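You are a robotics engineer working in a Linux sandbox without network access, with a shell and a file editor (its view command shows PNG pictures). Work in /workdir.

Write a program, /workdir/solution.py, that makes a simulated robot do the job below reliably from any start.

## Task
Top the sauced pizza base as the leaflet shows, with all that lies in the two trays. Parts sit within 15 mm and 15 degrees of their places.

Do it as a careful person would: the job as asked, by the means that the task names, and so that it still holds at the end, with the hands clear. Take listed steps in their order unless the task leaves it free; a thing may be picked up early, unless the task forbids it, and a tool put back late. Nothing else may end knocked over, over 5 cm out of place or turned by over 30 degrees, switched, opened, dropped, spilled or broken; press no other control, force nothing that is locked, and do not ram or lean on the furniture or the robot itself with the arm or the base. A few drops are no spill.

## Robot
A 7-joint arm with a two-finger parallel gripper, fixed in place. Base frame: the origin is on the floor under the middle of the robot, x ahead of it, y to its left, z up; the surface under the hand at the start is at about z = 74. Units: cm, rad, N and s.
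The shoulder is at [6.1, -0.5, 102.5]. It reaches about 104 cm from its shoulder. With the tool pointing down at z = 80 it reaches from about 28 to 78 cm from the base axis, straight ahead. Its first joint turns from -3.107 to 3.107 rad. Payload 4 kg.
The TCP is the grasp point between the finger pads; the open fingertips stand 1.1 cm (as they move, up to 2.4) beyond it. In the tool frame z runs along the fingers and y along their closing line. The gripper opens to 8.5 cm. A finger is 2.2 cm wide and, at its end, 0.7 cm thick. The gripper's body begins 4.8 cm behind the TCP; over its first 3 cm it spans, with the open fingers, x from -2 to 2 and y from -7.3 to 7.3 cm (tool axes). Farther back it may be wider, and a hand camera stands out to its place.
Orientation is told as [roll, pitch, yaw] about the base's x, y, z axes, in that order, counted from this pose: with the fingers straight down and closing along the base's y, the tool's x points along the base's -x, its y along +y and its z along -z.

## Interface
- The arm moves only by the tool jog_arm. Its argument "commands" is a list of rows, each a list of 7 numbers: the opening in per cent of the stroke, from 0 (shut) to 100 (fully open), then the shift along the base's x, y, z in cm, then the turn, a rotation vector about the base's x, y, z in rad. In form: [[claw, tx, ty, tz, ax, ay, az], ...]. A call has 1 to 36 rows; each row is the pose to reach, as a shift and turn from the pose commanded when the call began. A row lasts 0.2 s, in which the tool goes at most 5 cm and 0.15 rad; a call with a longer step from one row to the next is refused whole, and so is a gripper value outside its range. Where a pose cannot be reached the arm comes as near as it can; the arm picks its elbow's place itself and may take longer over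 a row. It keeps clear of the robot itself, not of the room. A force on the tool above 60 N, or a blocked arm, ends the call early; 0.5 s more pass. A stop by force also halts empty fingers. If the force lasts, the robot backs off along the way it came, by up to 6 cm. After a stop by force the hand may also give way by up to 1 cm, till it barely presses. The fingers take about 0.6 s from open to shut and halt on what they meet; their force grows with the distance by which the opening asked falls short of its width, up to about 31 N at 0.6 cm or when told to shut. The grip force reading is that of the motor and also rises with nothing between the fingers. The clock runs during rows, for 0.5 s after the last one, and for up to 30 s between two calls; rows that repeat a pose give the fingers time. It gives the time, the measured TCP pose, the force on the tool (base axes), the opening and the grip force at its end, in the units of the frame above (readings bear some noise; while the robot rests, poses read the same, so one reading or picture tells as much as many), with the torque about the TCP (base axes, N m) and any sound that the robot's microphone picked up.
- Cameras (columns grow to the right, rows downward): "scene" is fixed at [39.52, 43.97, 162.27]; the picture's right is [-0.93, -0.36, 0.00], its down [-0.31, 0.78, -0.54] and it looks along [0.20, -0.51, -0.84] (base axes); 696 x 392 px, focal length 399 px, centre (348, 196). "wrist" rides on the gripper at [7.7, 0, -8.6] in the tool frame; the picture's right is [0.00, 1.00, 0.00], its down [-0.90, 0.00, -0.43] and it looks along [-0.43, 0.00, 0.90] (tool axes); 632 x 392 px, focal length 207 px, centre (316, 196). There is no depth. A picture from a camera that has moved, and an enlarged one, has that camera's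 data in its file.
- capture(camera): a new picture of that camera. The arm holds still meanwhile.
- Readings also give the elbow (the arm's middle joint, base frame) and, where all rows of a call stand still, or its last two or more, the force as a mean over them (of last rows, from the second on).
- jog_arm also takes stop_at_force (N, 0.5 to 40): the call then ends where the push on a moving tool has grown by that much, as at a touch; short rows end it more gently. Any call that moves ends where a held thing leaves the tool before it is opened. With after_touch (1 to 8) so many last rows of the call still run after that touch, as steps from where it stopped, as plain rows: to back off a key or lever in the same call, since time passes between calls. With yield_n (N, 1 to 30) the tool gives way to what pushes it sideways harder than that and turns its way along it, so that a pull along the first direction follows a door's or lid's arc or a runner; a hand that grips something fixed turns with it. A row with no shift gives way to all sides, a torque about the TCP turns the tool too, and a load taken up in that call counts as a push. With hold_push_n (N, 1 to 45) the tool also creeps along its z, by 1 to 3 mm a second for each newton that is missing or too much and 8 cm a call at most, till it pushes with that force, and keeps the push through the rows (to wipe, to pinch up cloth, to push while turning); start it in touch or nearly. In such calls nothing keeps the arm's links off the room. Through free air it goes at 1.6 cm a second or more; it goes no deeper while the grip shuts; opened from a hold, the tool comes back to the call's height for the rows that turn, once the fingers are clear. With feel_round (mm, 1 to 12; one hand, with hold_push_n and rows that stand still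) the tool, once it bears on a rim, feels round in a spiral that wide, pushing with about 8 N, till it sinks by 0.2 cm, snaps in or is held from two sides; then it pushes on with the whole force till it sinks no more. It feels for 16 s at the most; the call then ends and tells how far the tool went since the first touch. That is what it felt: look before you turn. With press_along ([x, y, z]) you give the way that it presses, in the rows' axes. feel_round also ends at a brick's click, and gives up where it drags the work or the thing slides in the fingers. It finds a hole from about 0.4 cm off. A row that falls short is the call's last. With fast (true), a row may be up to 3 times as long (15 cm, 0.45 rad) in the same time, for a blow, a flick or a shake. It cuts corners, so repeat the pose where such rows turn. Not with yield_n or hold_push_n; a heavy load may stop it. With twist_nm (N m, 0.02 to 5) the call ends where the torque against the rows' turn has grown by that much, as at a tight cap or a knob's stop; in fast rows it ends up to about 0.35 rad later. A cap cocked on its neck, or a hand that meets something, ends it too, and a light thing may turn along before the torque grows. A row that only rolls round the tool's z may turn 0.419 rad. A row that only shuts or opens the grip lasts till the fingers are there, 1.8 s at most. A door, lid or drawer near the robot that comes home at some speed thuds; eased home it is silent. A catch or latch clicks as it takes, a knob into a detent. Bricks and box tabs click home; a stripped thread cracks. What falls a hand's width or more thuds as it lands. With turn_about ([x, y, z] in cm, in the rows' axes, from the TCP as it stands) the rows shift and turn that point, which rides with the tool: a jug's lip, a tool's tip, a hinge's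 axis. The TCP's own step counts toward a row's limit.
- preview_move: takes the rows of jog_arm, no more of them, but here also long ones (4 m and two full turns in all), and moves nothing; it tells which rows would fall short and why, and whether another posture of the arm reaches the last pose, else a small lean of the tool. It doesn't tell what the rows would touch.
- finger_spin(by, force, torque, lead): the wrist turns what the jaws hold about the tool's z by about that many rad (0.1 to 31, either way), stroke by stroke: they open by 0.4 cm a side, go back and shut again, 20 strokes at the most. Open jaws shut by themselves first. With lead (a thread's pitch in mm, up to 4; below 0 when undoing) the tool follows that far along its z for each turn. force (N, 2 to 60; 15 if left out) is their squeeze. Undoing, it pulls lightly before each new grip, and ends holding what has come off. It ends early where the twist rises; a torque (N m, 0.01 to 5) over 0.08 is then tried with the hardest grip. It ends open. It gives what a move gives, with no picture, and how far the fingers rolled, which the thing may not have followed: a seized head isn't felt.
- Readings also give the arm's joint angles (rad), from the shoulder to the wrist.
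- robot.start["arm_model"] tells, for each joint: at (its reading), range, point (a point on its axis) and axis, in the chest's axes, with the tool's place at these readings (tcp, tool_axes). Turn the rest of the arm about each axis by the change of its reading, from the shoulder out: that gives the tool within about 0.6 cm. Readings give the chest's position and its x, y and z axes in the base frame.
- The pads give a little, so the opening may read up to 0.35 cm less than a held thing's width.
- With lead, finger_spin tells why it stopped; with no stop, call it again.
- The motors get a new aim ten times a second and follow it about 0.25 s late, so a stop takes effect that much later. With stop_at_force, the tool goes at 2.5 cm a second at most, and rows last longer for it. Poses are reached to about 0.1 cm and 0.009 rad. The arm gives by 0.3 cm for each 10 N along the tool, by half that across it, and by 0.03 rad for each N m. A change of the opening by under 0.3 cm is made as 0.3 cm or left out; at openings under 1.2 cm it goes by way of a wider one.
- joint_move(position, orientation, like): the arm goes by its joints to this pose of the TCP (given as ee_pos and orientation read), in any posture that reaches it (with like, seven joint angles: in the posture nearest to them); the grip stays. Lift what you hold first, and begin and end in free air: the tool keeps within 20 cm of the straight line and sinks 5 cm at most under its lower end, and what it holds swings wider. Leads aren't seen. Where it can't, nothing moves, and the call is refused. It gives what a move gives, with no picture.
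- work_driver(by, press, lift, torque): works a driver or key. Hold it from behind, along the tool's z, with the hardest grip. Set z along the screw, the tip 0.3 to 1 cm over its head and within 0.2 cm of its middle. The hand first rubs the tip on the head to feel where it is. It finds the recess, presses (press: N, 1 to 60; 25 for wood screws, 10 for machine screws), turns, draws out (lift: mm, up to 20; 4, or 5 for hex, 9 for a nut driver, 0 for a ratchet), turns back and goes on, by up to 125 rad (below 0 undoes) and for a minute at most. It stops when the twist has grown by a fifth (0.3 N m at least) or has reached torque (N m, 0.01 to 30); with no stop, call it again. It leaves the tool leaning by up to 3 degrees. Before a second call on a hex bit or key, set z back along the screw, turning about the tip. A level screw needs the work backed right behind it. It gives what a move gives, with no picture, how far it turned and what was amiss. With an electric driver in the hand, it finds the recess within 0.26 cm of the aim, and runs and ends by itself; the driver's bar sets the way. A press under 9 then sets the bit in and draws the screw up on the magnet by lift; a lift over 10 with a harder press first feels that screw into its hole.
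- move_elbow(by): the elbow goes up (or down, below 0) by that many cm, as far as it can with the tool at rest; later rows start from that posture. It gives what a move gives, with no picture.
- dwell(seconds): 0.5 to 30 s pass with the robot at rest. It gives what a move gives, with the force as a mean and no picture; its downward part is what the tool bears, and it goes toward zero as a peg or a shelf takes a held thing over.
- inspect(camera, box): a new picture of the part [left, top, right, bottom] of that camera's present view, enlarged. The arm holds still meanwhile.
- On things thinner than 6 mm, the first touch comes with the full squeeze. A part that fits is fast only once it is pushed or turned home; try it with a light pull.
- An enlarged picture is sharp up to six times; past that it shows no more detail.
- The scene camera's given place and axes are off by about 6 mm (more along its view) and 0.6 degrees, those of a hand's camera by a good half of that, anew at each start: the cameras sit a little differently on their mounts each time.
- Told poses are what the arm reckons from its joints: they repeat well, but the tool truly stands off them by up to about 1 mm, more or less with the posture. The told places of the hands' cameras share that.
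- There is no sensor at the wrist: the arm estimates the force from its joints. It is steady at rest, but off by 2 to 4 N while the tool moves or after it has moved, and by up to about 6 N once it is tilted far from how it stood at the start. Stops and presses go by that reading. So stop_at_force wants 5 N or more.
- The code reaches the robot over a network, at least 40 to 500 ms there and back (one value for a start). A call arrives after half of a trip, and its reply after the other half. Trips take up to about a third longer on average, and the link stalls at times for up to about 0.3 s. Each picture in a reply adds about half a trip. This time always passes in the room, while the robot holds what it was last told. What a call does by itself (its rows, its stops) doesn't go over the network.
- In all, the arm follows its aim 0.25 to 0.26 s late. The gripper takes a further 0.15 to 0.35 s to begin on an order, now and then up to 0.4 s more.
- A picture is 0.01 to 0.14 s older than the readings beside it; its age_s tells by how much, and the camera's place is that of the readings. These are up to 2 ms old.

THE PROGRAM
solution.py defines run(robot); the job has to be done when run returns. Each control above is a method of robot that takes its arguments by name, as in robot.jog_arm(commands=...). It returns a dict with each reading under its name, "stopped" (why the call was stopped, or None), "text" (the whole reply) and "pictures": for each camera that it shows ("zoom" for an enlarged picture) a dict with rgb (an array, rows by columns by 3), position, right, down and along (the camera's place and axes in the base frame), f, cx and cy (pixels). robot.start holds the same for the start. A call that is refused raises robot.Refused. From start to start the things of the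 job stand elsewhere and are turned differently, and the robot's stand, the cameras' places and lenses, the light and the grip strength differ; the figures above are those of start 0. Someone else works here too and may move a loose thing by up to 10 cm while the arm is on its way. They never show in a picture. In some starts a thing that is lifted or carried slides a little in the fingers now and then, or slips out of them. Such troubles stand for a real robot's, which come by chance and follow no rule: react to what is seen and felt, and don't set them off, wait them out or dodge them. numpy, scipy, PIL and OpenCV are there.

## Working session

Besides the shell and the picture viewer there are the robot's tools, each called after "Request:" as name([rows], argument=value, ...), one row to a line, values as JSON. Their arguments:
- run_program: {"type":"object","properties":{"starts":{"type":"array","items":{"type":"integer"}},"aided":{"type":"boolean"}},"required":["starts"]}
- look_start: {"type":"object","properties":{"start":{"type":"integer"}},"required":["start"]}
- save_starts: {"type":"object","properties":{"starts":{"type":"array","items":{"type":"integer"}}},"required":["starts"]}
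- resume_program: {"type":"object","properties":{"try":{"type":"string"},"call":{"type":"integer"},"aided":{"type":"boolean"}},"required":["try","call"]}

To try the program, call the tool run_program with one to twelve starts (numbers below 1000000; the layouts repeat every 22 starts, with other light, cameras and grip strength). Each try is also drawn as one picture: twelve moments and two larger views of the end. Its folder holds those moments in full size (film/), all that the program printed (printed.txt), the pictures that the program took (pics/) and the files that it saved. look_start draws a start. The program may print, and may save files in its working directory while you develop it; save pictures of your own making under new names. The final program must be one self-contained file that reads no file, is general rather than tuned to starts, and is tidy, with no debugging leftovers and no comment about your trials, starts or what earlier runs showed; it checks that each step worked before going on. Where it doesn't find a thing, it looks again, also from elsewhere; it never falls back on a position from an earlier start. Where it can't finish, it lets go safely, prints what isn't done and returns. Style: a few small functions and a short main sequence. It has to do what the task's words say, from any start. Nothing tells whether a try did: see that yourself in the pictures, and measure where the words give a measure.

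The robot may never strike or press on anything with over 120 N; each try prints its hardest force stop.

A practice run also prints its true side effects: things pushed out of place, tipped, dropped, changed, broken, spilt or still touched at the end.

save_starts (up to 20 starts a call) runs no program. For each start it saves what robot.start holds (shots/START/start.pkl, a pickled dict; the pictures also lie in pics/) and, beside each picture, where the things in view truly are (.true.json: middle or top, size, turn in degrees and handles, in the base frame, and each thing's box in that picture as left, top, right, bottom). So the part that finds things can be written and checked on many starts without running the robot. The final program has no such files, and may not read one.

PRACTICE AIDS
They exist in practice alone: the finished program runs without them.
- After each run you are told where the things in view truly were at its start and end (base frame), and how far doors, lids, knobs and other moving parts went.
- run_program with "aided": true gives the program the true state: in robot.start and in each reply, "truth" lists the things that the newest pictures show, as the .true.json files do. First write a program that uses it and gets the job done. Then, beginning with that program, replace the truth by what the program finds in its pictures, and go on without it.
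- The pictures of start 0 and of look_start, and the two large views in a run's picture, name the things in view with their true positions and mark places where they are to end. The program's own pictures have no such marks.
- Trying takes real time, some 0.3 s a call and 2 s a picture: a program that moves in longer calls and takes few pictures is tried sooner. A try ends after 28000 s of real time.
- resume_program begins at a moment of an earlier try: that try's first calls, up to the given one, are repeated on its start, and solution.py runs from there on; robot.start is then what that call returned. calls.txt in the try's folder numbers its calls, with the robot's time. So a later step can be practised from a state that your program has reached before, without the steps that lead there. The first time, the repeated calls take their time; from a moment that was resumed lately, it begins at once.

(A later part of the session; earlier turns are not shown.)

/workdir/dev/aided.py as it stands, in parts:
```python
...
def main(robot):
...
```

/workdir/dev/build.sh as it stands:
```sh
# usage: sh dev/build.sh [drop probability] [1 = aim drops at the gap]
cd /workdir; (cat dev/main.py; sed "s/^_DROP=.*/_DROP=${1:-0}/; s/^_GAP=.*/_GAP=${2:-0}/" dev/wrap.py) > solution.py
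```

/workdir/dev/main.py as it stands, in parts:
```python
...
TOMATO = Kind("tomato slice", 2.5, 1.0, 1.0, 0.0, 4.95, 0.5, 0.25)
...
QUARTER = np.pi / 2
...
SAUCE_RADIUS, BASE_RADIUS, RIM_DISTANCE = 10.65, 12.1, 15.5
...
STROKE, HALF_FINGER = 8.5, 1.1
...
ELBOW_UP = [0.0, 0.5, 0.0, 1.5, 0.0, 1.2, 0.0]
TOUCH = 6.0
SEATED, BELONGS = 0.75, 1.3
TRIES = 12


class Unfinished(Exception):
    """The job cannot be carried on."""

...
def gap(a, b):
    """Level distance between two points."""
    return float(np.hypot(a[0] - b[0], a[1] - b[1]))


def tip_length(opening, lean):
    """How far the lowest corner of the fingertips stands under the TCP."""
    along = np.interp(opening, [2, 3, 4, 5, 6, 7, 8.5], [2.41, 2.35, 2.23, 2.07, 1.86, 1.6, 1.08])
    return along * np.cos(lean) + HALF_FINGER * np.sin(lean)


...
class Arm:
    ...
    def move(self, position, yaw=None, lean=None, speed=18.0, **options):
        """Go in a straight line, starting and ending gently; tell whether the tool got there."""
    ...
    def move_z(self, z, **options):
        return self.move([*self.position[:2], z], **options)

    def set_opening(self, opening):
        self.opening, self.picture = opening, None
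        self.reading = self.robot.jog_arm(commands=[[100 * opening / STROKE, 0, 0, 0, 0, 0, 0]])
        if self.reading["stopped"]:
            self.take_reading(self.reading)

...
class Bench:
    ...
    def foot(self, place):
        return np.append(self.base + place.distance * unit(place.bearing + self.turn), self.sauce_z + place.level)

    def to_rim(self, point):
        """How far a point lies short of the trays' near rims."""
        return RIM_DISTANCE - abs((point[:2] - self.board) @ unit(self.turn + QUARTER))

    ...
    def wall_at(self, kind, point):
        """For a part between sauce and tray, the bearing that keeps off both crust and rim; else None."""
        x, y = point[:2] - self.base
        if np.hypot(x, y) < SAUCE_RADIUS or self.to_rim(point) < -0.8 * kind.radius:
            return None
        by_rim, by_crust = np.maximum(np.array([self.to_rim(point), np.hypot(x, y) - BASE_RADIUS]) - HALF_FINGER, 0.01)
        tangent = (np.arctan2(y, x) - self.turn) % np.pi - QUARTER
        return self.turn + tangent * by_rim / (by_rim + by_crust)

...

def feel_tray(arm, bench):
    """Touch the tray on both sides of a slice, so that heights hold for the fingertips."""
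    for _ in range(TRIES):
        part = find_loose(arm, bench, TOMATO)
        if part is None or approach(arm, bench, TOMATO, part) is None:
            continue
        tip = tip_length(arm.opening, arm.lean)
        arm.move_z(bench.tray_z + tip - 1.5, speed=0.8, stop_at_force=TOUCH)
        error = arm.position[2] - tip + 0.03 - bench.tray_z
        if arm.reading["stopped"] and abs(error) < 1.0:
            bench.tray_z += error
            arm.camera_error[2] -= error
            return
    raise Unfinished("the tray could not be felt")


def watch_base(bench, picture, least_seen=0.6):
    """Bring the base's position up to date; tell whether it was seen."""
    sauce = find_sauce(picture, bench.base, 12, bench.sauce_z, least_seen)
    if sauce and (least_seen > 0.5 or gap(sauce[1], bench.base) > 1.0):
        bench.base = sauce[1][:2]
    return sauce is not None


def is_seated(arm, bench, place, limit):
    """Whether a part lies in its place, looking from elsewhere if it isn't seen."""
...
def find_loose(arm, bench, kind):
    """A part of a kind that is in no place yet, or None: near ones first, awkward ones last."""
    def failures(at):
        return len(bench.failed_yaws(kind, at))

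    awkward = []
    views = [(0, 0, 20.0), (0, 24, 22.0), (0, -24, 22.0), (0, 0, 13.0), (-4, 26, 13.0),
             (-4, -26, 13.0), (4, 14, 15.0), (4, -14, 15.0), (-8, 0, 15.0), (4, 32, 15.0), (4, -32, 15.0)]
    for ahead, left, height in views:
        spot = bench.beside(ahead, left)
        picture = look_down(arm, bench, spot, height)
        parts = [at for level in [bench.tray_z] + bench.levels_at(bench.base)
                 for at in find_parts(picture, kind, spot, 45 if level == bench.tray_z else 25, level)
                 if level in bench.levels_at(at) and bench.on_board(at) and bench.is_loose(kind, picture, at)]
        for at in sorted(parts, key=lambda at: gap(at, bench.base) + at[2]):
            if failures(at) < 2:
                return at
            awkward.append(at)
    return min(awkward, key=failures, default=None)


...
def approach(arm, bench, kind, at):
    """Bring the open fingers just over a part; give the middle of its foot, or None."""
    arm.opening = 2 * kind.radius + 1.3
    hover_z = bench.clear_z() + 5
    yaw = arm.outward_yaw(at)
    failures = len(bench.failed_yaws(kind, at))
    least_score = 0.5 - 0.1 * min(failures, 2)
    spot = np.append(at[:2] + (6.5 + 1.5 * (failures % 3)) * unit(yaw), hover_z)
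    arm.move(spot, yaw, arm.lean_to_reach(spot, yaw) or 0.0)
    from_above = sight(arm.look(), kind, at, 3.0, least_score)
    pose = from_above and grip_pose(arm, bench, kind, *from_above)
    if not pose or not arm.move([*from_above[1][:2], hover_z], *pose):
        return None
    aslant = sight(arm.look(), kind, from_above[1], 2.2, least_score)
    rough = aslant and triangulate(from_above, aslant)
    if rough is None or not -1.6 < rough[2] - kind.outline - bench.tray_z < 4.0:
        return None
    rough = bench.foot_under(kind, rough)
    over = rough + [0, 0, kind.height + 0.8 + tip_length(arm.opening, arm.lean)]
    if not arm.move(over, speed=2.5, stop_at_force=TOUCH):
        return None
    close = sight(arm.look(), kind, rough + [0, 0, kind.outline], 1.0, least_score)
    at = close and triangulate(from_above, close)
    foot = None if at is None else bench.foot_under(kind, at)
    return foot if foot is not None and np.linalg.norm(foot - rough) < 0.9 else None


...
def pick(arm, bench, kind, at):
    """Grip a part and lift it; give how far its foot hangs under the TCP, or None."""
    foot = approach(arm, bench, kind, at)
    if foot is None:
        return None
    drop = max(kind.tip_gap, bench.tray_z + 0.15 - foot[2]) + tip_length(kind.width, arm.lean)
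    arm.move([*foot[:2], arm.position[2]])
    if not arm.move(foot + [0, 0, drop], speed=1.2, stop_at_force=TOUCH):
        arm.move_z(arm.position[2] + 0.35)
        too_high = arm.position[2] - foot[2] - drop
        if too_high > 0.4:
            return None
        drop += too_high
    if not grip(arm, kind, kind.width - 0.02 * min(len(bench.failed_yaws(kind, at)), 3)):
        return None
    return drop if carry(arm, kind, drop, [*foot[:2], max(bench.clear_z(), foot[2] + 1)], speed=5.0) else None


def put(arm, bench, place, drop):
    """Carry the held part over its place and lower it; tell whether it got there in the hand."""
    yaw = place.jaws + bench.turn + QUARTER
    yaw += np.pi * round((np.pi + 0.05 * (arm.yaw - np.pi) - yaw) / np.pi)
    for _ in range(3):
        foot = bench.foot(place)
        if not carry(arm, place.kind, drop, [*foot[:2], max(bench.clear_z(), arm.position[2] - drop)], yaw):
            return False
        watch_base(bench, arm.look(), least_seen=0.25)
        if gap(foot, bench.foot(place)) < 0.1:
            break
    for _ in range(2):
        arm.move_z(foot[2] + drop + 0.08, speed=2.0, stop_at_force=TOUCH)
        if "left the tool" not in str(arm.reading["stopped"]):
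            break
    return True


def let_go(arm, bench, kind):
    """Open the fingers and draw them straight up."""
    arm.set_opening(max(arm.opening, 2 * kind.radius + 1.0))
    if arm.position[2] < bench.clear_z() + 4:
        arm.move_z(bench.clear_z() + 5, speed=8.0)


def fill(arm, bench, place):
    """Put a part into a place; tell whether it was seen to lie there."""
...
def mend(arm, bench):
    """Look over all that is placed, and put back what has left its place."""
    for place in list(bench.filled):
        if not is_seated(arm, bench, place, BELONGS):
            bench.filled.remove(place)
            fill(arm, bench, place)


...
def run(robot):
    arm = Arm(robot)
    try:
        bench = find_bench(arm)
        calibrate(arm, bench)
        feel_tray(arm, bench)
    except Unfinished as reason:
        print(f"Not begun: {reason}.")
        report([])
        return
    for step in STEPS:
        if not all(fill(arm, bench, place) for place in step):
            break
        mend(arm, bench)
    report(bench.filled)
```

```bash
cd /workdir; for f in runs/03[23]_*/trace.txt; do grep -h "^calibrate\|^feel_tray" $f | awk '{printf "%s ", $NF} END {print ""}'; done | awk '{printf "%.2f ", $2-$1} END {print ""}'; python - <<'EOF'
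p='dev/main.py'; s=open(p).read()
def rep(a,b,n=1):
    global s
    assert s.count(a)==n,(a,s.count(a)); s=s.replace(a,b)
rep('''    def set_opening(self, opening):
''','''    def lower(self, position, speed):
        """Go down till the tool is there or touches. The force is noisy, so a touch must come twice."""
        return any(self.move(position, speed=speed, stop_at_force=TOUCH) for _ in range(2))

    def set_opening(self, opening):
''')
rep("if not arm.move(over, speed=2.5, stop_at_force=TOUCH):","if not arm.lower(over, speed=2.5):")
rep("if not arm.move(foot + [0, 0, drop], speed=1.2, stop_at_force=TOUCH):","if not arm.lower(foot + [0, 0, drop], speed=1.2):")
rep('''    for _ in range(2):
        arm.move_z(foot[2] + drop + 0.08, speed=2.0, stop_at_force=TOUCH)
        if "left the tool" not in str(arm.reading["stopped"]):
            break
    return True
''','''    arm.lower(foot + [0, 0, drop + 0.08], speed=2.0)
    return True
''')
rep('''        if part is None or approach(arm, bench, TOMATO, part) is None:
            continue
        tip = tip_length(arm.opening, arm.lean)
        arm.move_z(bench.tray_z + tip - 1.5, speed=0.8, stop_at_force=TOUCH)
        error = arm.position[2] - tip + 0.03 - bench.tray_z
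        if arm.reading["stopped"] and abs(error) < 1.0:
            bench.tray_z += error
            arm.camera_error[2] -= error
            return
    raise''','''        if part is None:
            break
        if approach(arm, bench, TOMATO, part) is not None:
            tip = tip_length(arm.opening, arm.lean)
            arm.move_z(bench.tray_z + tip - 1.5, speed=0.8, stop_at_force=TOUCH)
            error = arm.position[2] - tip + 0.03 - bench.tray_z
            if arm.reading["stopped"] and abs(error) < 0.7:
                bench.tray_z += error
                arm.camera_error[2] -= error
                return
        bench.failed_grips.append((TOMATO, part, arm.yaw))
        let_go(arm, bench, TOMATO)
    raise''')
rep('''    """Bring the base's position up to date; tell whether it was seen."""
''','''    """Bring the base's position up to date; a partial view counts only if it shows a clear shift."""
''')
rep('''        bench.base = sauce[1][:2]
    return sauce is not None
''','''        bench.base = sauce[1][:2]
''')
rep('''    """Look over all that is placed, and put back what has left its place."""
    for place in list(bench.filled):
        if not is_seated(arm, bench, place, BELONGS):
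            bench.filled.remove(place)
            fill(arm, bench, place)
''','''    """Look over all that is placed and put back what has left its place; tell whether all is well."""
    for place in list(bench.filled):
        if not is_seated(arm, bench, place, BELONGS):
            bench.filled.remove(place)
            if not fill(arm, bench, place):
                return False
    return True
''')
rep('''        if not all(fill(arm, bench, place) for place in step):
            break
        mend(arm, bench)
''','''        if not (all(fill(arm, bench, place) for place in step) and mend(arm, bench)):
            break
''')
rep('''        x, y = point[:2] - self.base
        if np.hypot(x, y) < SAUCE_RADIUS or self.to_rim(point) < -0.8 * kind.radius:
            return None
        by_rim, by_crust = np.maximum(np.array([self.to_rim(point), np.hypot(x, y) - BASE_RADIUS]) - HALF_FINGER, 0.01)
        tangent = (np.arctan2(y, x) - self.turn) % np.pi - QUARTER
''','''        (x, y), out, to_rim = point[:2] - self.base, gap(point, self.base), self.to_rim(point)
        if out < SAUCE_RADIUS or to_rim < -0.8 * kind.radius:
            return None
        by_rim, by_crust = (max(room - HALF_FINGER, 0.01) for room in (to_rim, out - BASE_RADIUS))
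        tangent = (np.arctan2(y, x) - self.turn) % np.pi - QUARTER
''')
rep('''    awkward = []
    views = [(0, 0, 20.0), (0, 24, 22.0), (0, -24, 22.0), (0, 0, 13.0), (-4, 26, 13.0),
             (-4, -26, 13.0), (4, 14, 15.0), (4, -14, 15.0), (-8, 0, 15.0), (4, 32, 15.0), (4, -32, 15.0)]
    for ahead, left, height in views:
''','''    awkward = []
    for ahead, left, height in SEARCH_VIEWS:
''')
rep('''TRIES = 12
''','''TRIES = 12
# Where to look for loose parts: ahead and to the left of the board's middle, and from what height.
SEARCH_VIEWS = [(0, 0, 20), (0, 24, 22), (0, -24, 22), (0, 0, 13), (-4, 26, 13), (-4, -26, 13),
                (4, 14, 15), (4, -14, 15), (-8, 0, 15), (4, 32, 15), (4, -32, 15)]
''')
rep('''TOUCH = 6.0
SEATED, BELONGS = 0.75, 1.3
''','''TOUCH = 6.0
# How near its place a part must lie when it is put down, and later on.
SEATED, BELONGS = 0.75, 1.3
''')
open(p,'w').write(s)
EOF
sh dev/build.sh 0.3 1; python -c "import ast;ast.parse(open('solution.py').read())"
```

```text
0.16 0.04 0.37 -0.11 0.40 0.23 0.52 0.34 -0.78 0.71 -0.26 0.20 0.48 0.15 0.27 -0.21 0.72 0.35 0.16 0.85 -0.50 0.16 
```

Request:
run_program(starts=[13,15,44,47], aided=true)

```text
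start 13: the program ran to its end; ended at 1103 s after 712 calls; force stops 0; side effects: none; picture: runs/034_start13/film.png
truly, at the start (base frame, cm): thick tomato slice middle [49.6, 33.2, 76.3], turned -90.0 degrees; thick tomato slice middle [49.6, 41.8, 76.3], turned -67.0 degrees; thick tomato slice middle [58.0, 33.2, 76.3], turned -44.0 degrees; thick tomato slice middle [58.0, 41.8, 76.3], turned -21.0 degrees; thick tomato slice middle [66.4, 33.2, 76.3], turned 2.0 degrees; mozzarella slice middle [50.0, -9.1, 76.4], turned -90.0 degrees; mozzarella slice middle [50.0, -15.5, 76.4], turned -90.0 degrees; mozzarella slice middle [50.0, -21.9, 76.4], turned -90.0 degrees; mozzarella slice middle [58.0, -9.1, 76.4], turned -90.0 degrees; mozzarella slice middle [58.0, -15.5, 76.4], turned -90.0 degrees; sausage ball middle [58.0, -21.9, 77.1], turned -90.0 degrees; sausage ball middle [66.0, -9.1, 77.1], turned -20.0 degrees; sausage ball middle [66.0, -15.5, 77.1], turned 50.0 degrees; sausage ball middle [66.0, -21.9, 77.1], turned 120.0 degrees; olive half middle [66.4, 41.8, 76.4], turned -90.0 degrees; topping tray middle [58.0, -15.5, 76.0], turned -90.0 degrees
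truly, at the end (base frame, cm): thick tomato slice middle [51.1, 11.0, 77.0], turned 155.0 degrees; thick tomato slice middle [58.2, 18.2, 77.0], turned -26.0 degrees; thick tomato slice middle [57.7, 3.6, 77.0], turned 13.0 degrees; thick tomato slice middle [65.4, 11.0, 77.0], turned -159.0 degrees; thick tomato slice middle [58.2, 11.1, 77.0], turned 8.0 degrees; mozzarella slice middle [58.2, 11.0, 78.1], turned -99.0 degrees; mozzarella slice middle [65.5, 11.1, 78.1], turned -71.0 degrees; mozzarella slice middle [57.9, 3.3, 78.1], turned -42.0 degrees; mozzarella slice middle [58.1, 18.3, 78.1], turned -85.0 degrees; mozzarella slice middle [51.1, 10.9, 78.1], turned -163.0 degrees; sausage ball middle [52.7, 16.8, 77.8], turned -16.0 degrees; sausage ball middle [63.9, 16.7, 77.8], turned -101.0 degrees; sausage ball middle [52.8, 5.1, 77.9], turned -139.0 degrees; sausage ball middle [64.0, 5.4, 77.8], turned 171.0 degrees; olive half middle [58.3, 11.0, 79.3], turned 147.0 degrees; sauced pizza base middle [58.0, 11.0, 76.5], turned -90.0 degrees
The pizza is topped.

start 15: the program ran to its end; ended at 385 s after 185 calls; force stops 0; side effects: none; picture: runs/034_start15/film.png
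truly, at the start (base frame, cm): thick tomato slice middle [49.6, 33.2, 76.3], turned -90.0 degrees; thick tomato slice middle [49.6, 41.8, 76.3], turned -67.0 degrees; thick tomato slice middle [58.0, 33.2, 76.3], turned -44.0 degrees; thick tomato slice middle [58.0, 41.8, 76.3], turned -21.0 degrees; thick tomato slice middle [66.4, 33.2, 76.3], turned 2.0 degrees; mozzarella slice middle [50.0, -9.1, 76.4], turned -90.0 degrees; mozzarella slice middle [50.0, -15.5, 76.4], turned -90.0 degrees; mozzarella slice middle [50.0, -21.9, 76.4], turned -90.0 degrees; mozzarella slice middle [58.0, -9.1, 76.4], turned -90.0 degrees; mozzarella slice middle [58.0, -15.5, 76.4], turned -90.0 degrees; sausage ball middle [58.0, -21.9, 77.1], turned -90.0 degrees; sausage ball middle [66.0, -9.1, 77.1], turned -20.0 degrees; sausage ball middle [66.0, -15.5, 77.1], turned 50.0 degrees; sausage ball middle [66.0, -21.9, 77.1], turned 120.0 degrees; olive half middle [66.4, 41.8, 76.4], turned -90.0 degrees; topping tray middle [58.0, -15.5, 76.0], turned -90.0 degrees
truly, at the end (base frame, cm): thick tomato slice middle [49.6, 33.2, 76.3], turned -90.0 degrees; thick tomato slice middle [49.6, 41.8, 76.3], turned -67.0 degrees; thick tomato slice middle [58.0, 33.2, 76.3], turned -44.0 degrees; thick tomato slice middle [58.0, 41.8, 76.3], turned -21.0 degrees; thick tomato slice middle [66.4, 33.2, 76.3], turned 2.0 degrees; mozzarella slice middle [50.0, -9.1, 76.4], turned -90.0 degrees; mozzarella slice middle [50.0, -15.5, 76.4], turned -90.0 degrees; mozzarella slice middle [58.0, -9.1, 76.4], turned -90.0 degrees; mozzarella slice middle [58.0, -15.5, 76.4], turned -90.0 degrees; sausage ball middle [66.0, -9.1, 77.1], turned -20.0 degrees; sausage ball middle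 [66.0, -15.5, 77.1], turned 50.0 degrees; sausage ball middle [66.0, -21.9, 77.1], turned 120.0 degrees; olive half middle [66.4, 41.8, 76.4], turned -90.0 degrees; topping tray middle [58.0, 37.5, 76.0], turned -90.0 degrees; sauced pizza base middle [58.0, 11.0, 76.5], turned -90.0 degrees; small pizza screen middle [58.0, 11.0, 75.6], turned -90.0 degrees
Not begun: the tray could not be felt.
Not done: 5 x tomato slice not in place.
Not done: 5 x mozzarella slice not in place.
Not done: 4 x sausage ball not in place.
Not done: 1 x olive half not in place.

start 44: the program ran to its end; ended at 910 s after 583 calls; force stops 0; side effects: none; picture: runs/034_start44/film.png
truly, at the start (base frame, cm): thick tomato slice middle [54.6, 18.2, 76.3], turned -90.0 degrees; thick tomato slice middle [54.6, 26.8, 76.3], turned -67.0 degrees; thick tomato slice middle [63.0, 18.2, 76.3], turned -44.0 degrees; thick tomato slice middle [63.0, 26.8, 76.3], turned -21.0 degrees; thick tomato slice middle [71.4, 18.2, 76.3], turned 2.0 degrees; mozzarella slice middle [55.0, -24.1, 76.4], turned -90.0 degrees; mozzarella slice middle [55.0, -30.5, 76.4], turned -90.0 degrees; mozzarella slice middle [55.0, -36.9, 76.4], turned -90.0 degrees; mozzarella slice middle [63.0, -24.1, 76.4], turned -90.0 degrees; mozzarella slice middle [63.0, -30.5, 76.4], turned -90.0 degrees; sausage ball middle [63.0, -36.9, 77.1], turned -90.0 degrees; sausage ball middle [71.0, -24.1, 77.1], turned -20.0 degrees; sausage ball middle [71.0, -30.5, 77.1], turned 50.0 degrees; sausage ball middle [71.0, -36.9, 77.1], turned 120.0 degrees; olive half middle [71.4, 26.8, 76.4], turned -90.0 degrees; topping tray middle [63.0, -30.5, 76.0], turned -90.0 degrees
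truly, at the end (base frame, cm): thick tomato slice middle [55.9, -4.0, 77.0], turned -131.0 degrees; thick tomato slice middle [63.2, 3.1, 77.0], turned -42.0 degrees; thick tomato slice middle [63.3, -11.6, 77.0], turned -38.0 degrees; thick tomato slice middle [70.3, -3.9, 77.0], turned -96.0 degrees; thick tomato slice middle [63.1, -4.0, 77.0], turned 6.0 degrees; mozzarella slice middle [63.2, -3.9, 78.1], turned 6.0 degrees; mozzarella slice middle [70.4, -3.9, 78.1], turned -63.0 degrees; mozzarella slice middle [63.2, -11.1, 78.1], turned -143.0 degrees; mozzarella slice middle [63.2, 3.2, 78.1], turned -94.0 degrees; mozzarella slice middle [56.0, -4.0, 78.1], turned 158.0 degrees; sausage ball middle [57.5, 1.7, 77.8], turned -10.0 degrees; sausage ball middle [81.2, -11.7, 75.4], turned -133.0 degrees; sausage ball middle [68.8, 1.8, 77.8], turned -4.0 degrees; sausage ball middle [69.0, -9.6, 77.8], turned -152.0 degrees; olive half middle [71.4, 26.8, 76.4], turned -90.0 degrees; topping tray middle [63.0, -30.8, 76.0], turned -90.0 degrees
Not done: 1 x sausage ball not in place.
Not done: 1 x olive half not in place.

start 47: the program ran to its end; ended at 1169 s after 664 calls; force stops 0; side effects: none; picture: runs/034_start47/film.png
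truly, at the start (base frame, cm): thick tomato slice middle [49.6, 38.2, 76.3], turned -90.0 degrees; thick tomato slice middle [49.6, 46.8, 76.3], turned -67.0 degrees; thick tomato slice middle [58.0, 38.2, 76.3], turned -44.0 degrees; thick tomato slice middle [58.0, 46.8, 76.3], turned -21.0 degrees; thick tomato slice middle [66.4, 38.2, 76.3], turned 2.0 degrees; mozzarella slice middle [50.0, -4.1, 76.4], turned -90.0 degrees; mozzarella slice middle [50.0, -10.5, 76.4], turned -90.0 degrees; mozzarella slice middle [50.0, -16.9, 76.4], turned -90.0 degrees; mozzarella slice middle [58.0, -4.1, 76.4], turned -90.0 degrees; mozzarella slice middle [58.0, -10.5, 76.4], turned -90.0 degrees; sausage ball middle [58.0, -16.9, 77.1], turned -90.0 degrees; sausage ball middle [66.0, -4.1, 77.1], turned -20.0 degrees; sausage ball middle [66.0, -10.5, 77.1], turned 50.0 degrees; sausage ball middle [66.0, -16.9, 77.1], turned 120.0 degrees; olive half middle [66.4, 46.8, 76.4], turned -90.0 degrees; sauced pizza base middle [58.0, 16.0, 76.5], turned -90.0 degrees
truly, at the end (base frame, cm): thick tomato slice middle [50.8, 16.0, 77.0], turned -132.0 degrees; thick tomato slice middle [58.2, 22.9, 77.0], turned -59.0 degrees; thick tomato slice middle [58.1, 8.7, 77.0], turned 10.0 degrees; thick tomato slice middle [65.2, 16.0, 77.0], turned -88.0 degrees; thick tomato slice middle [58.0, 16.0, 77.0], turned 10.0 degrees; mozzarella slice middle [58.0, 15.9, 78.1], turned 94.0 degrees; mozzarella slice middle [65.4, 16.0, 78.1], turned -66.0 degrees; mozzarella slice middle [58.1, 8.8, 78.1], turned -139.0 degrees; mozzarella slice middle [58.1, 23.1, 78.1], turned -68.0 degrees; mozzarella slice middle [50.8, 16.1, 78.1], turned -168.0 degrees; sausage ball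 middle [63.8, 10.6, 77.8], turned 24.0 degrees; sausage ball middle [63.8, 21.6, 77.8], turned 133.0 degrees; sausage ball middle [52.4, 21.7, 77.8], turned 89.0 degrees; sausage ball middle [52.6, 10.4, 77.8], turned 119.0 degrees; olive half middle [58.0, 16.1, 79.7], turned 90.0 degrees; sauced pizza base middle [58.0, 16.0, 76.5], turned -90.0 degrees
The pizza is topped.
```

```bash
cd /workdir; python - <<'EOF'
p='dev/main.py'; s=open(p).read()
a=s.index('def feel_tray'); b=s.index('def watch_base')
s=s[:a]+'''def feel_tray(arm, bench):
    """Touch the tray beside a slice till two measures agree, so that heights hold for the fingertips."""
    heights = [bench.tray_z]
    for _ in range(TRIES):
        part = find_loose(arm, bench, TOMATO)
        if part is None:
            break
        if approach(arm, bench, TOMATO, part) is not None:
            tip = tip_length(arm.opening, arm.lean)
            if not arm.lower([*arm.position[:2], bench.tray_z + tip - 2.0], speed=0.8):
                heights.append(arm.position[2] - tip + 0.03)
        let_go(arm, bench, TOMATO)
        if any(abs(heights[-1] - other) < 0.25 for other in heights[:-1]):
            arm.camera_error[2] -= heights[-1] - bench.tray_z
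            bench.tray_z, bench.failed_grips = heights[-1], []
            return
        bench.failed_grips.append((TOMATO, part, arm.yaw))
    raise Unfinished("the tray could not be felt")


'''+s[b:]
open(p,'w').write(s)
EOF
sh dev/build.sh 0; echo "STEPS_ALL=STEPS
def fill(*a): return False
def report(f): pass" >> solution.py; grep -H "^feel_tray" runs/03[1-3]_start{15,22,25,27,36,39}/trace.txt 2>/dev/null | sed 's/runs.//; s/.trace.txt//'
```

```text
031_start15:feel_tray#22 z 75.80
032_start22:feel_tray#22 z 75.89
032_start25:feel_tray#22 z 75.88
033_start25:feel_tray#22 z 75.88
032_start27:feel_tray#22 z 75.86
033_start36:feel_tray#22 z 75.84
033_start39:feel_tray#22 z 75.84
```

Request:
run_program(starts=[15,27,36,39], aided=true)

```text
start 15: the program ran to its end; ended at 79 s after 37 calls; force stops 0; side effects: none; picture: runs/035_start15/film.png
truly, at the start (base frame, cm): thick tomato slice middle [49.6, 33.2, 76.3], turned -90.0 degrees; thick tomato slice middle [49.6, 41.8, 76.3], turned -67.0 degrees; thick tomato slice middle [58.0, 33.2, 76.3], turned -44.0 degrees; thick tomato slice middle [58.0, 41.8, 76.3], turned -21.0 degrees; thick tomato slice middle [66.4, 33.2, 76.3], turned 2.0 degrees; mozzarella slice middle [50.0, -9.1, 76.4], turned -90.0 degrees; mozzarella slice middle [50.0, -15.5, 76.4], turned -90.0 degrees; mozzarella slice middle [50.0, -21.9, 76.4], turned -90.0 degrees; mozzarella slice middle [58.0, -9.1, 76.4], turned -90.0 degrees; mozzarella slice middle [58.0, -15.5, 76.4], turned -90.0 degrees; sausage ball middle [58.0, -21.9, 77.1], turned -90.0 degrees; sausage ball middle [66.0, -9.1, 77.1], turned -20.0 degrees; sausage ball middle [66.0, -15.5, 77.1], turned 50.0 degrees; sausage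 ball middle [66.0, -21.9, 77.1], turned 120.0 degrees; olive half middle [66.4, 41.8, 76.4], turned -90.0 degrees; topping tray middle [58.0, -15.5, 76.0], turned -90.0 degrees
truly, at the end (base frame, cm): thick tomato slice middle [49.6, 33.2, 76.3], turned -90.0 degrees; thick tomato slice middle [49.6, 41.8, 76.3], turned -67.0 degrees; thick tomato slice middle [58.0, 33.2, 76.3], turned -44.0 degrees; thick tomato slice middle [58.0, 41.8, 76.3], turned -21.0 degrees; thick tomato slice middle [66.4, 33.2, 76.3], turned 2.0 degrees; mozzarella slice middle [50.0, -9.1, 76.4], turned -90.0 degrees; mozzarella slice middle [58.0, -9.1, 76.4], turned -90.0 degrees; sausage ball middle [58.0, -21.9, 77.1], turned -90.0 degrees; sausage ball middle [66.0, -21.9, 77.1], turned 120.0 degrees; olive half middle [66.4, 41.8, 76.4], turned -90.0 degrees; topping tray middle [58.0, 37.5, 76.0], turned -90.0 degrees; sauced pizza base middle [58.0, 11.0, 76.5], turned -90.0 degrees; small pizza screen middle [58.0, 11.0, 75.6], turned -90.0 degrees; topping board middle [58.0, 11.0, 74.7], turned -90.0 degrees; pizza leaflet middle [89.0, 21.0, 87.3], turned -96.0 degrees

start 27: the program ran to its end; ended at 93 s after 39 calls; force stops 0; side effects: none; picture: runs/035_start27/film.png
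truly, at the start (base frame, cm): thick tomato slice middle [49.6, 33.2, 76.3], turned -90.0 degrees; thick tomato slice middle [49.6, 41.8, 76.3], turned -67.0 degrees; thick tomato slice middle [58.0, 33.2, 76.3], turned -44.0 degrees; thick tomato slice middle [58.0, 41.8, 76.3], turned -21.0 degrees; thick tomato slice middle [66.4, 33.2, 76.3], turned 2.0 degrees; mozzarella slice middle [50.0, -9.1, 76.4], turned -90.0 degrees; mozzarella slice middle [50.0, -15.5, 76.4], turned -90.0 degrees; mozzarella slice middle [50.0, -21.9, 76.4], turned -90.0 degrees; mozzarella slice middle [58.0, -9.1, 76.4], turned -90.0 degrees; mozzarella slice middle [58.0, -15.5, 76.4], turned -90.0 degrees; sausage ball middle [58.0, -21.9, 77.1], turned -90.0 degrees; sausage ball middle [66.0, -9.1, 77.1], turned -20.0 degrees; sausage ball middle [66.0, -15.5, 77.1], turned 50.0 degrees; sausage ball middle [66.0, -21.9, 77.1], turned 120.0 degrees; olive half middle [66.4, 41.8, 76.4], turned -90.0 degrees; topping tray middle [58.0, 37.5, 76.0], turned -90.0 degrees
truly, at the end (base frame, cm): thick tomato slice middle [49.6, 33.2, 76.3], turned -90.0 degrees; thick tomato slice middle [49.6, 41.8, 76.3], turned -67.0 degrees; thick tomato slice middle [58.0, 33.2, 76.3], turned -44.0 degrees; thick tomato slice middle [58.0, 41.8, 76.3], turned -21.0 degrees; thick tomato slice middle [66.4, 33.2, 76.3], turned 2.0 degrees; mozzarella slice middle [50.0, -9.1, 76.4], turned -90.0 degrees; mozzarella slice middle [50.0, -15.5, 76.4], turned -90.0 degrees; mozzarella slice middle [50.0, -21.9, 76.4], turned -90.0 degrees; mozzarella slice middle [58.0, -9.1, 76.4], turned -90.0 degrees; mozzarella slice middle [58.0, -15.5, 76.4], turned -90.0 degrees; sausage ball middle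 [58.0, -21.9, 77.1], turned -90.0 degrees; sausage ball middle [66.0, -9.1, 77.1], turned -20.0 degrees; sausage ball middle [66.0, -15.5, 77.1], turned 50.0 degrees; sausage ball middle [66.0, -21.9, 77.1], turned 120.0 degrees; olive half middle [66.4, 41.8, 76.4], turned -90.0 degrees; topping tray middle [58.0, 37.5, 76.0], turned -90.0 degrees

start 36: the program ran to its end; ended at 95 s after 37 calls; force stops 0; side effects: none; picture: runs/035_start36/film.png
truly, at the start (base frame, cm): thick tomato slice middle [54.6, 33.2, 76.3], turned -90.0 degrees; thick tomato slice middle [54.6, 41.8, 76.3], turned -67.0 degrees; thick tomato slice middle [63.0, 33.2, 76.3], turned -44.0 degrees; thick tomato slice middle [63.0, 41.8, 76.3], turned -21.0 degrees; thick tomato slice middle [71.4, 33.2, 76.3], turned 2.0 degrees; mozzarella slice middle [55.0, -9.1, 76.4], turned -90.0 degrees; mozzarella slice middle [55.0, -15.5, 76.4], turned -90.0 degrees; mozzarella slice middle [55.0, -21.9, 76.4], turned -90.0 degrees; mozzarella slice middle [63.0, -9.1, 76.4], turned -90.0 degrees; mozzarella slice middle [63.0, -15.5, 76.4], turned -90.0 degrees; sausage ball middle [63.0, -21.9, 77.1], turned -90.0 degrees; sausage ball middle [71.0, -9.1, 77.1], turned -20.0 degrees; sausage ball middle [71.0, -15.5, 77.1], turned 50.0 degrees; sausage ball middle [71.0, -21.9, 77.1], turned 120.0 degrees; olive half middle [71.4, 41.8, 76.4], turned -90.0 degrees
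truly, at the end (base frame, cm): thick tomato slice middle [54.6, 33.2, 76.3], turned -90.0 degrees; thick tomato slice middle [54.6, 41.8, 76.3], turned -67.0 degrees; thick tomato slice middle [63.0, 33.2, 76.3], turned -44.0 degrees; thick tomato slice middle [63.0, 41.8, 76.3], turned -21.0 degrees; thick tomato slice middle [71.4, 33.2, 76.3], turned 2.0 degrees; mozzarella slice middle [55.0, -9.1, 76.4], turned -90.0 degrees; mozzarella slice middle [55.0, -15.5, 76.4], turned -90.0 degrees; mozzarella slice middle [55.0, -21.9, 76.4], turned -90.0 degrees; mozzarella slice middle [63.0, -9.1, 76.4], turned -90.0 degrees; mozzarella slice middle [63.0, -15.5, 76.4], turned -90.0 degrees; sausage ball middle [63.0, -21.9, 77.1], turned -90.0 degrees; sausage ball middle [71.0, -9.1, 77.1], turned -20.0 degrees; sausage ball middle [71.0, -15.5, 77.1], turned 50.0 degrees; sausage ball middle [71.0, -21.9, 77.1], turned 120.0 degrees; olive half middle [71.4, 41.8, 76.4], turned -90.0 degrees; topping tray middle [63.0, 37.5, 76.0], turned -90.0 degrees

start 39: the program ran to its end; ended at 96 s after 37 calls; force stops 0; side effects: none; picture: runs/035_start39/film.png
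truly, at the start (base frame, cm): thick tomato slice middle [49.6, 28.2, 76.3], turned -90.0 degrees; thick tomato slice middle [49.6, 36.8, 76.3], turned -67.0 degrees; thick tomato slice middle [58.0, 28.2, 76.3], turned -44.0 degrees; thick tomato slice middle [58.0, 36.8, 76.3], turned -21.0 degrees; thick tomato slice middle [66.4, 28.2, 76.3], turned 2.0 degrees; mozzarella slice middle [50.0, -14.1, 76.4], turned -90.0 degrees; mozzarella slice middle [50.0, -20.5, 76.4], turned -90.0 degrees; mozzarella slice middle [50.0, -26.9, 76.4], turned -90.0 degrees; mozzarella slice middle [58.0, -14.1, 76.4], turned -90.0 degrees; mozzarella slice middle [58.0, -20.5, 76.4], turned -90.0 degrees; sausage ball middle [58.0, -26.9, 77.1], turned -90.0 degrees; sausage ball middle [66.0, -14.1, 77.1], turned -20.0 degrees; sausage ball middle [66.0, -20.5, 77.1], turned 50.0 degrees; sausage ball middle [66.0, -26.9, 77.1], turned 120.0 degrees; olive half middle [66.4, 36.8, 76.4], turned -90.0 degrees; topping tray middle [58.0, -20.5, 76.0], turned -90.0 degrees
truly, at the end (base frame, cm): thick tomato slice middle [49.6, 28.2, 76.3], turned -90.0 degrees; thick tomato slice middle [49.6, 36.8, 76.3], turned -67.0 degrees; thick tomato slice middle [58.0, 28.2, 76.3], turned -44.0 degrees; thick tomato slice middle [58.0, 36.8, 76.3], turned -21.0 degrees; thick tomato slice middle [66.4, 28.2, 76.3], turned 2.0 degrees; mozzarella slice middle [50.0, -14.1, 76.4], turned -90.0 degrees; mozzarella slice middle [50.0, -20.5, 76.4], turned -90.0 degrees; mozzarella slice middle [50.0, -26.9, 76.4], turned -90.0 degrees; mozzarella slice middle [58.0, -14.1, 76.4], turned -90.0 degrees; mozzarella slice middle [58.0, -20.5, 76.4], turned -90.0 degrees; sausage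 ball middle [58.0, -26.9, 77.1], turned -90.0 degrees; sausage ball middle [66.0, -14.1, 77.1], turned -20.0 degrees; sausage ball middle [66.0, -20.5, 77.1], turned 50.0 degrees; sausage ball middle [66.0, -26.9, 77.1], turned 120.0 degrees; olive half middle [66.4, 36.8, 76.4], turned -90.0 degrees; topping tray middle [58.0, 32.5, 76.0], turned -90.0 degrees
```

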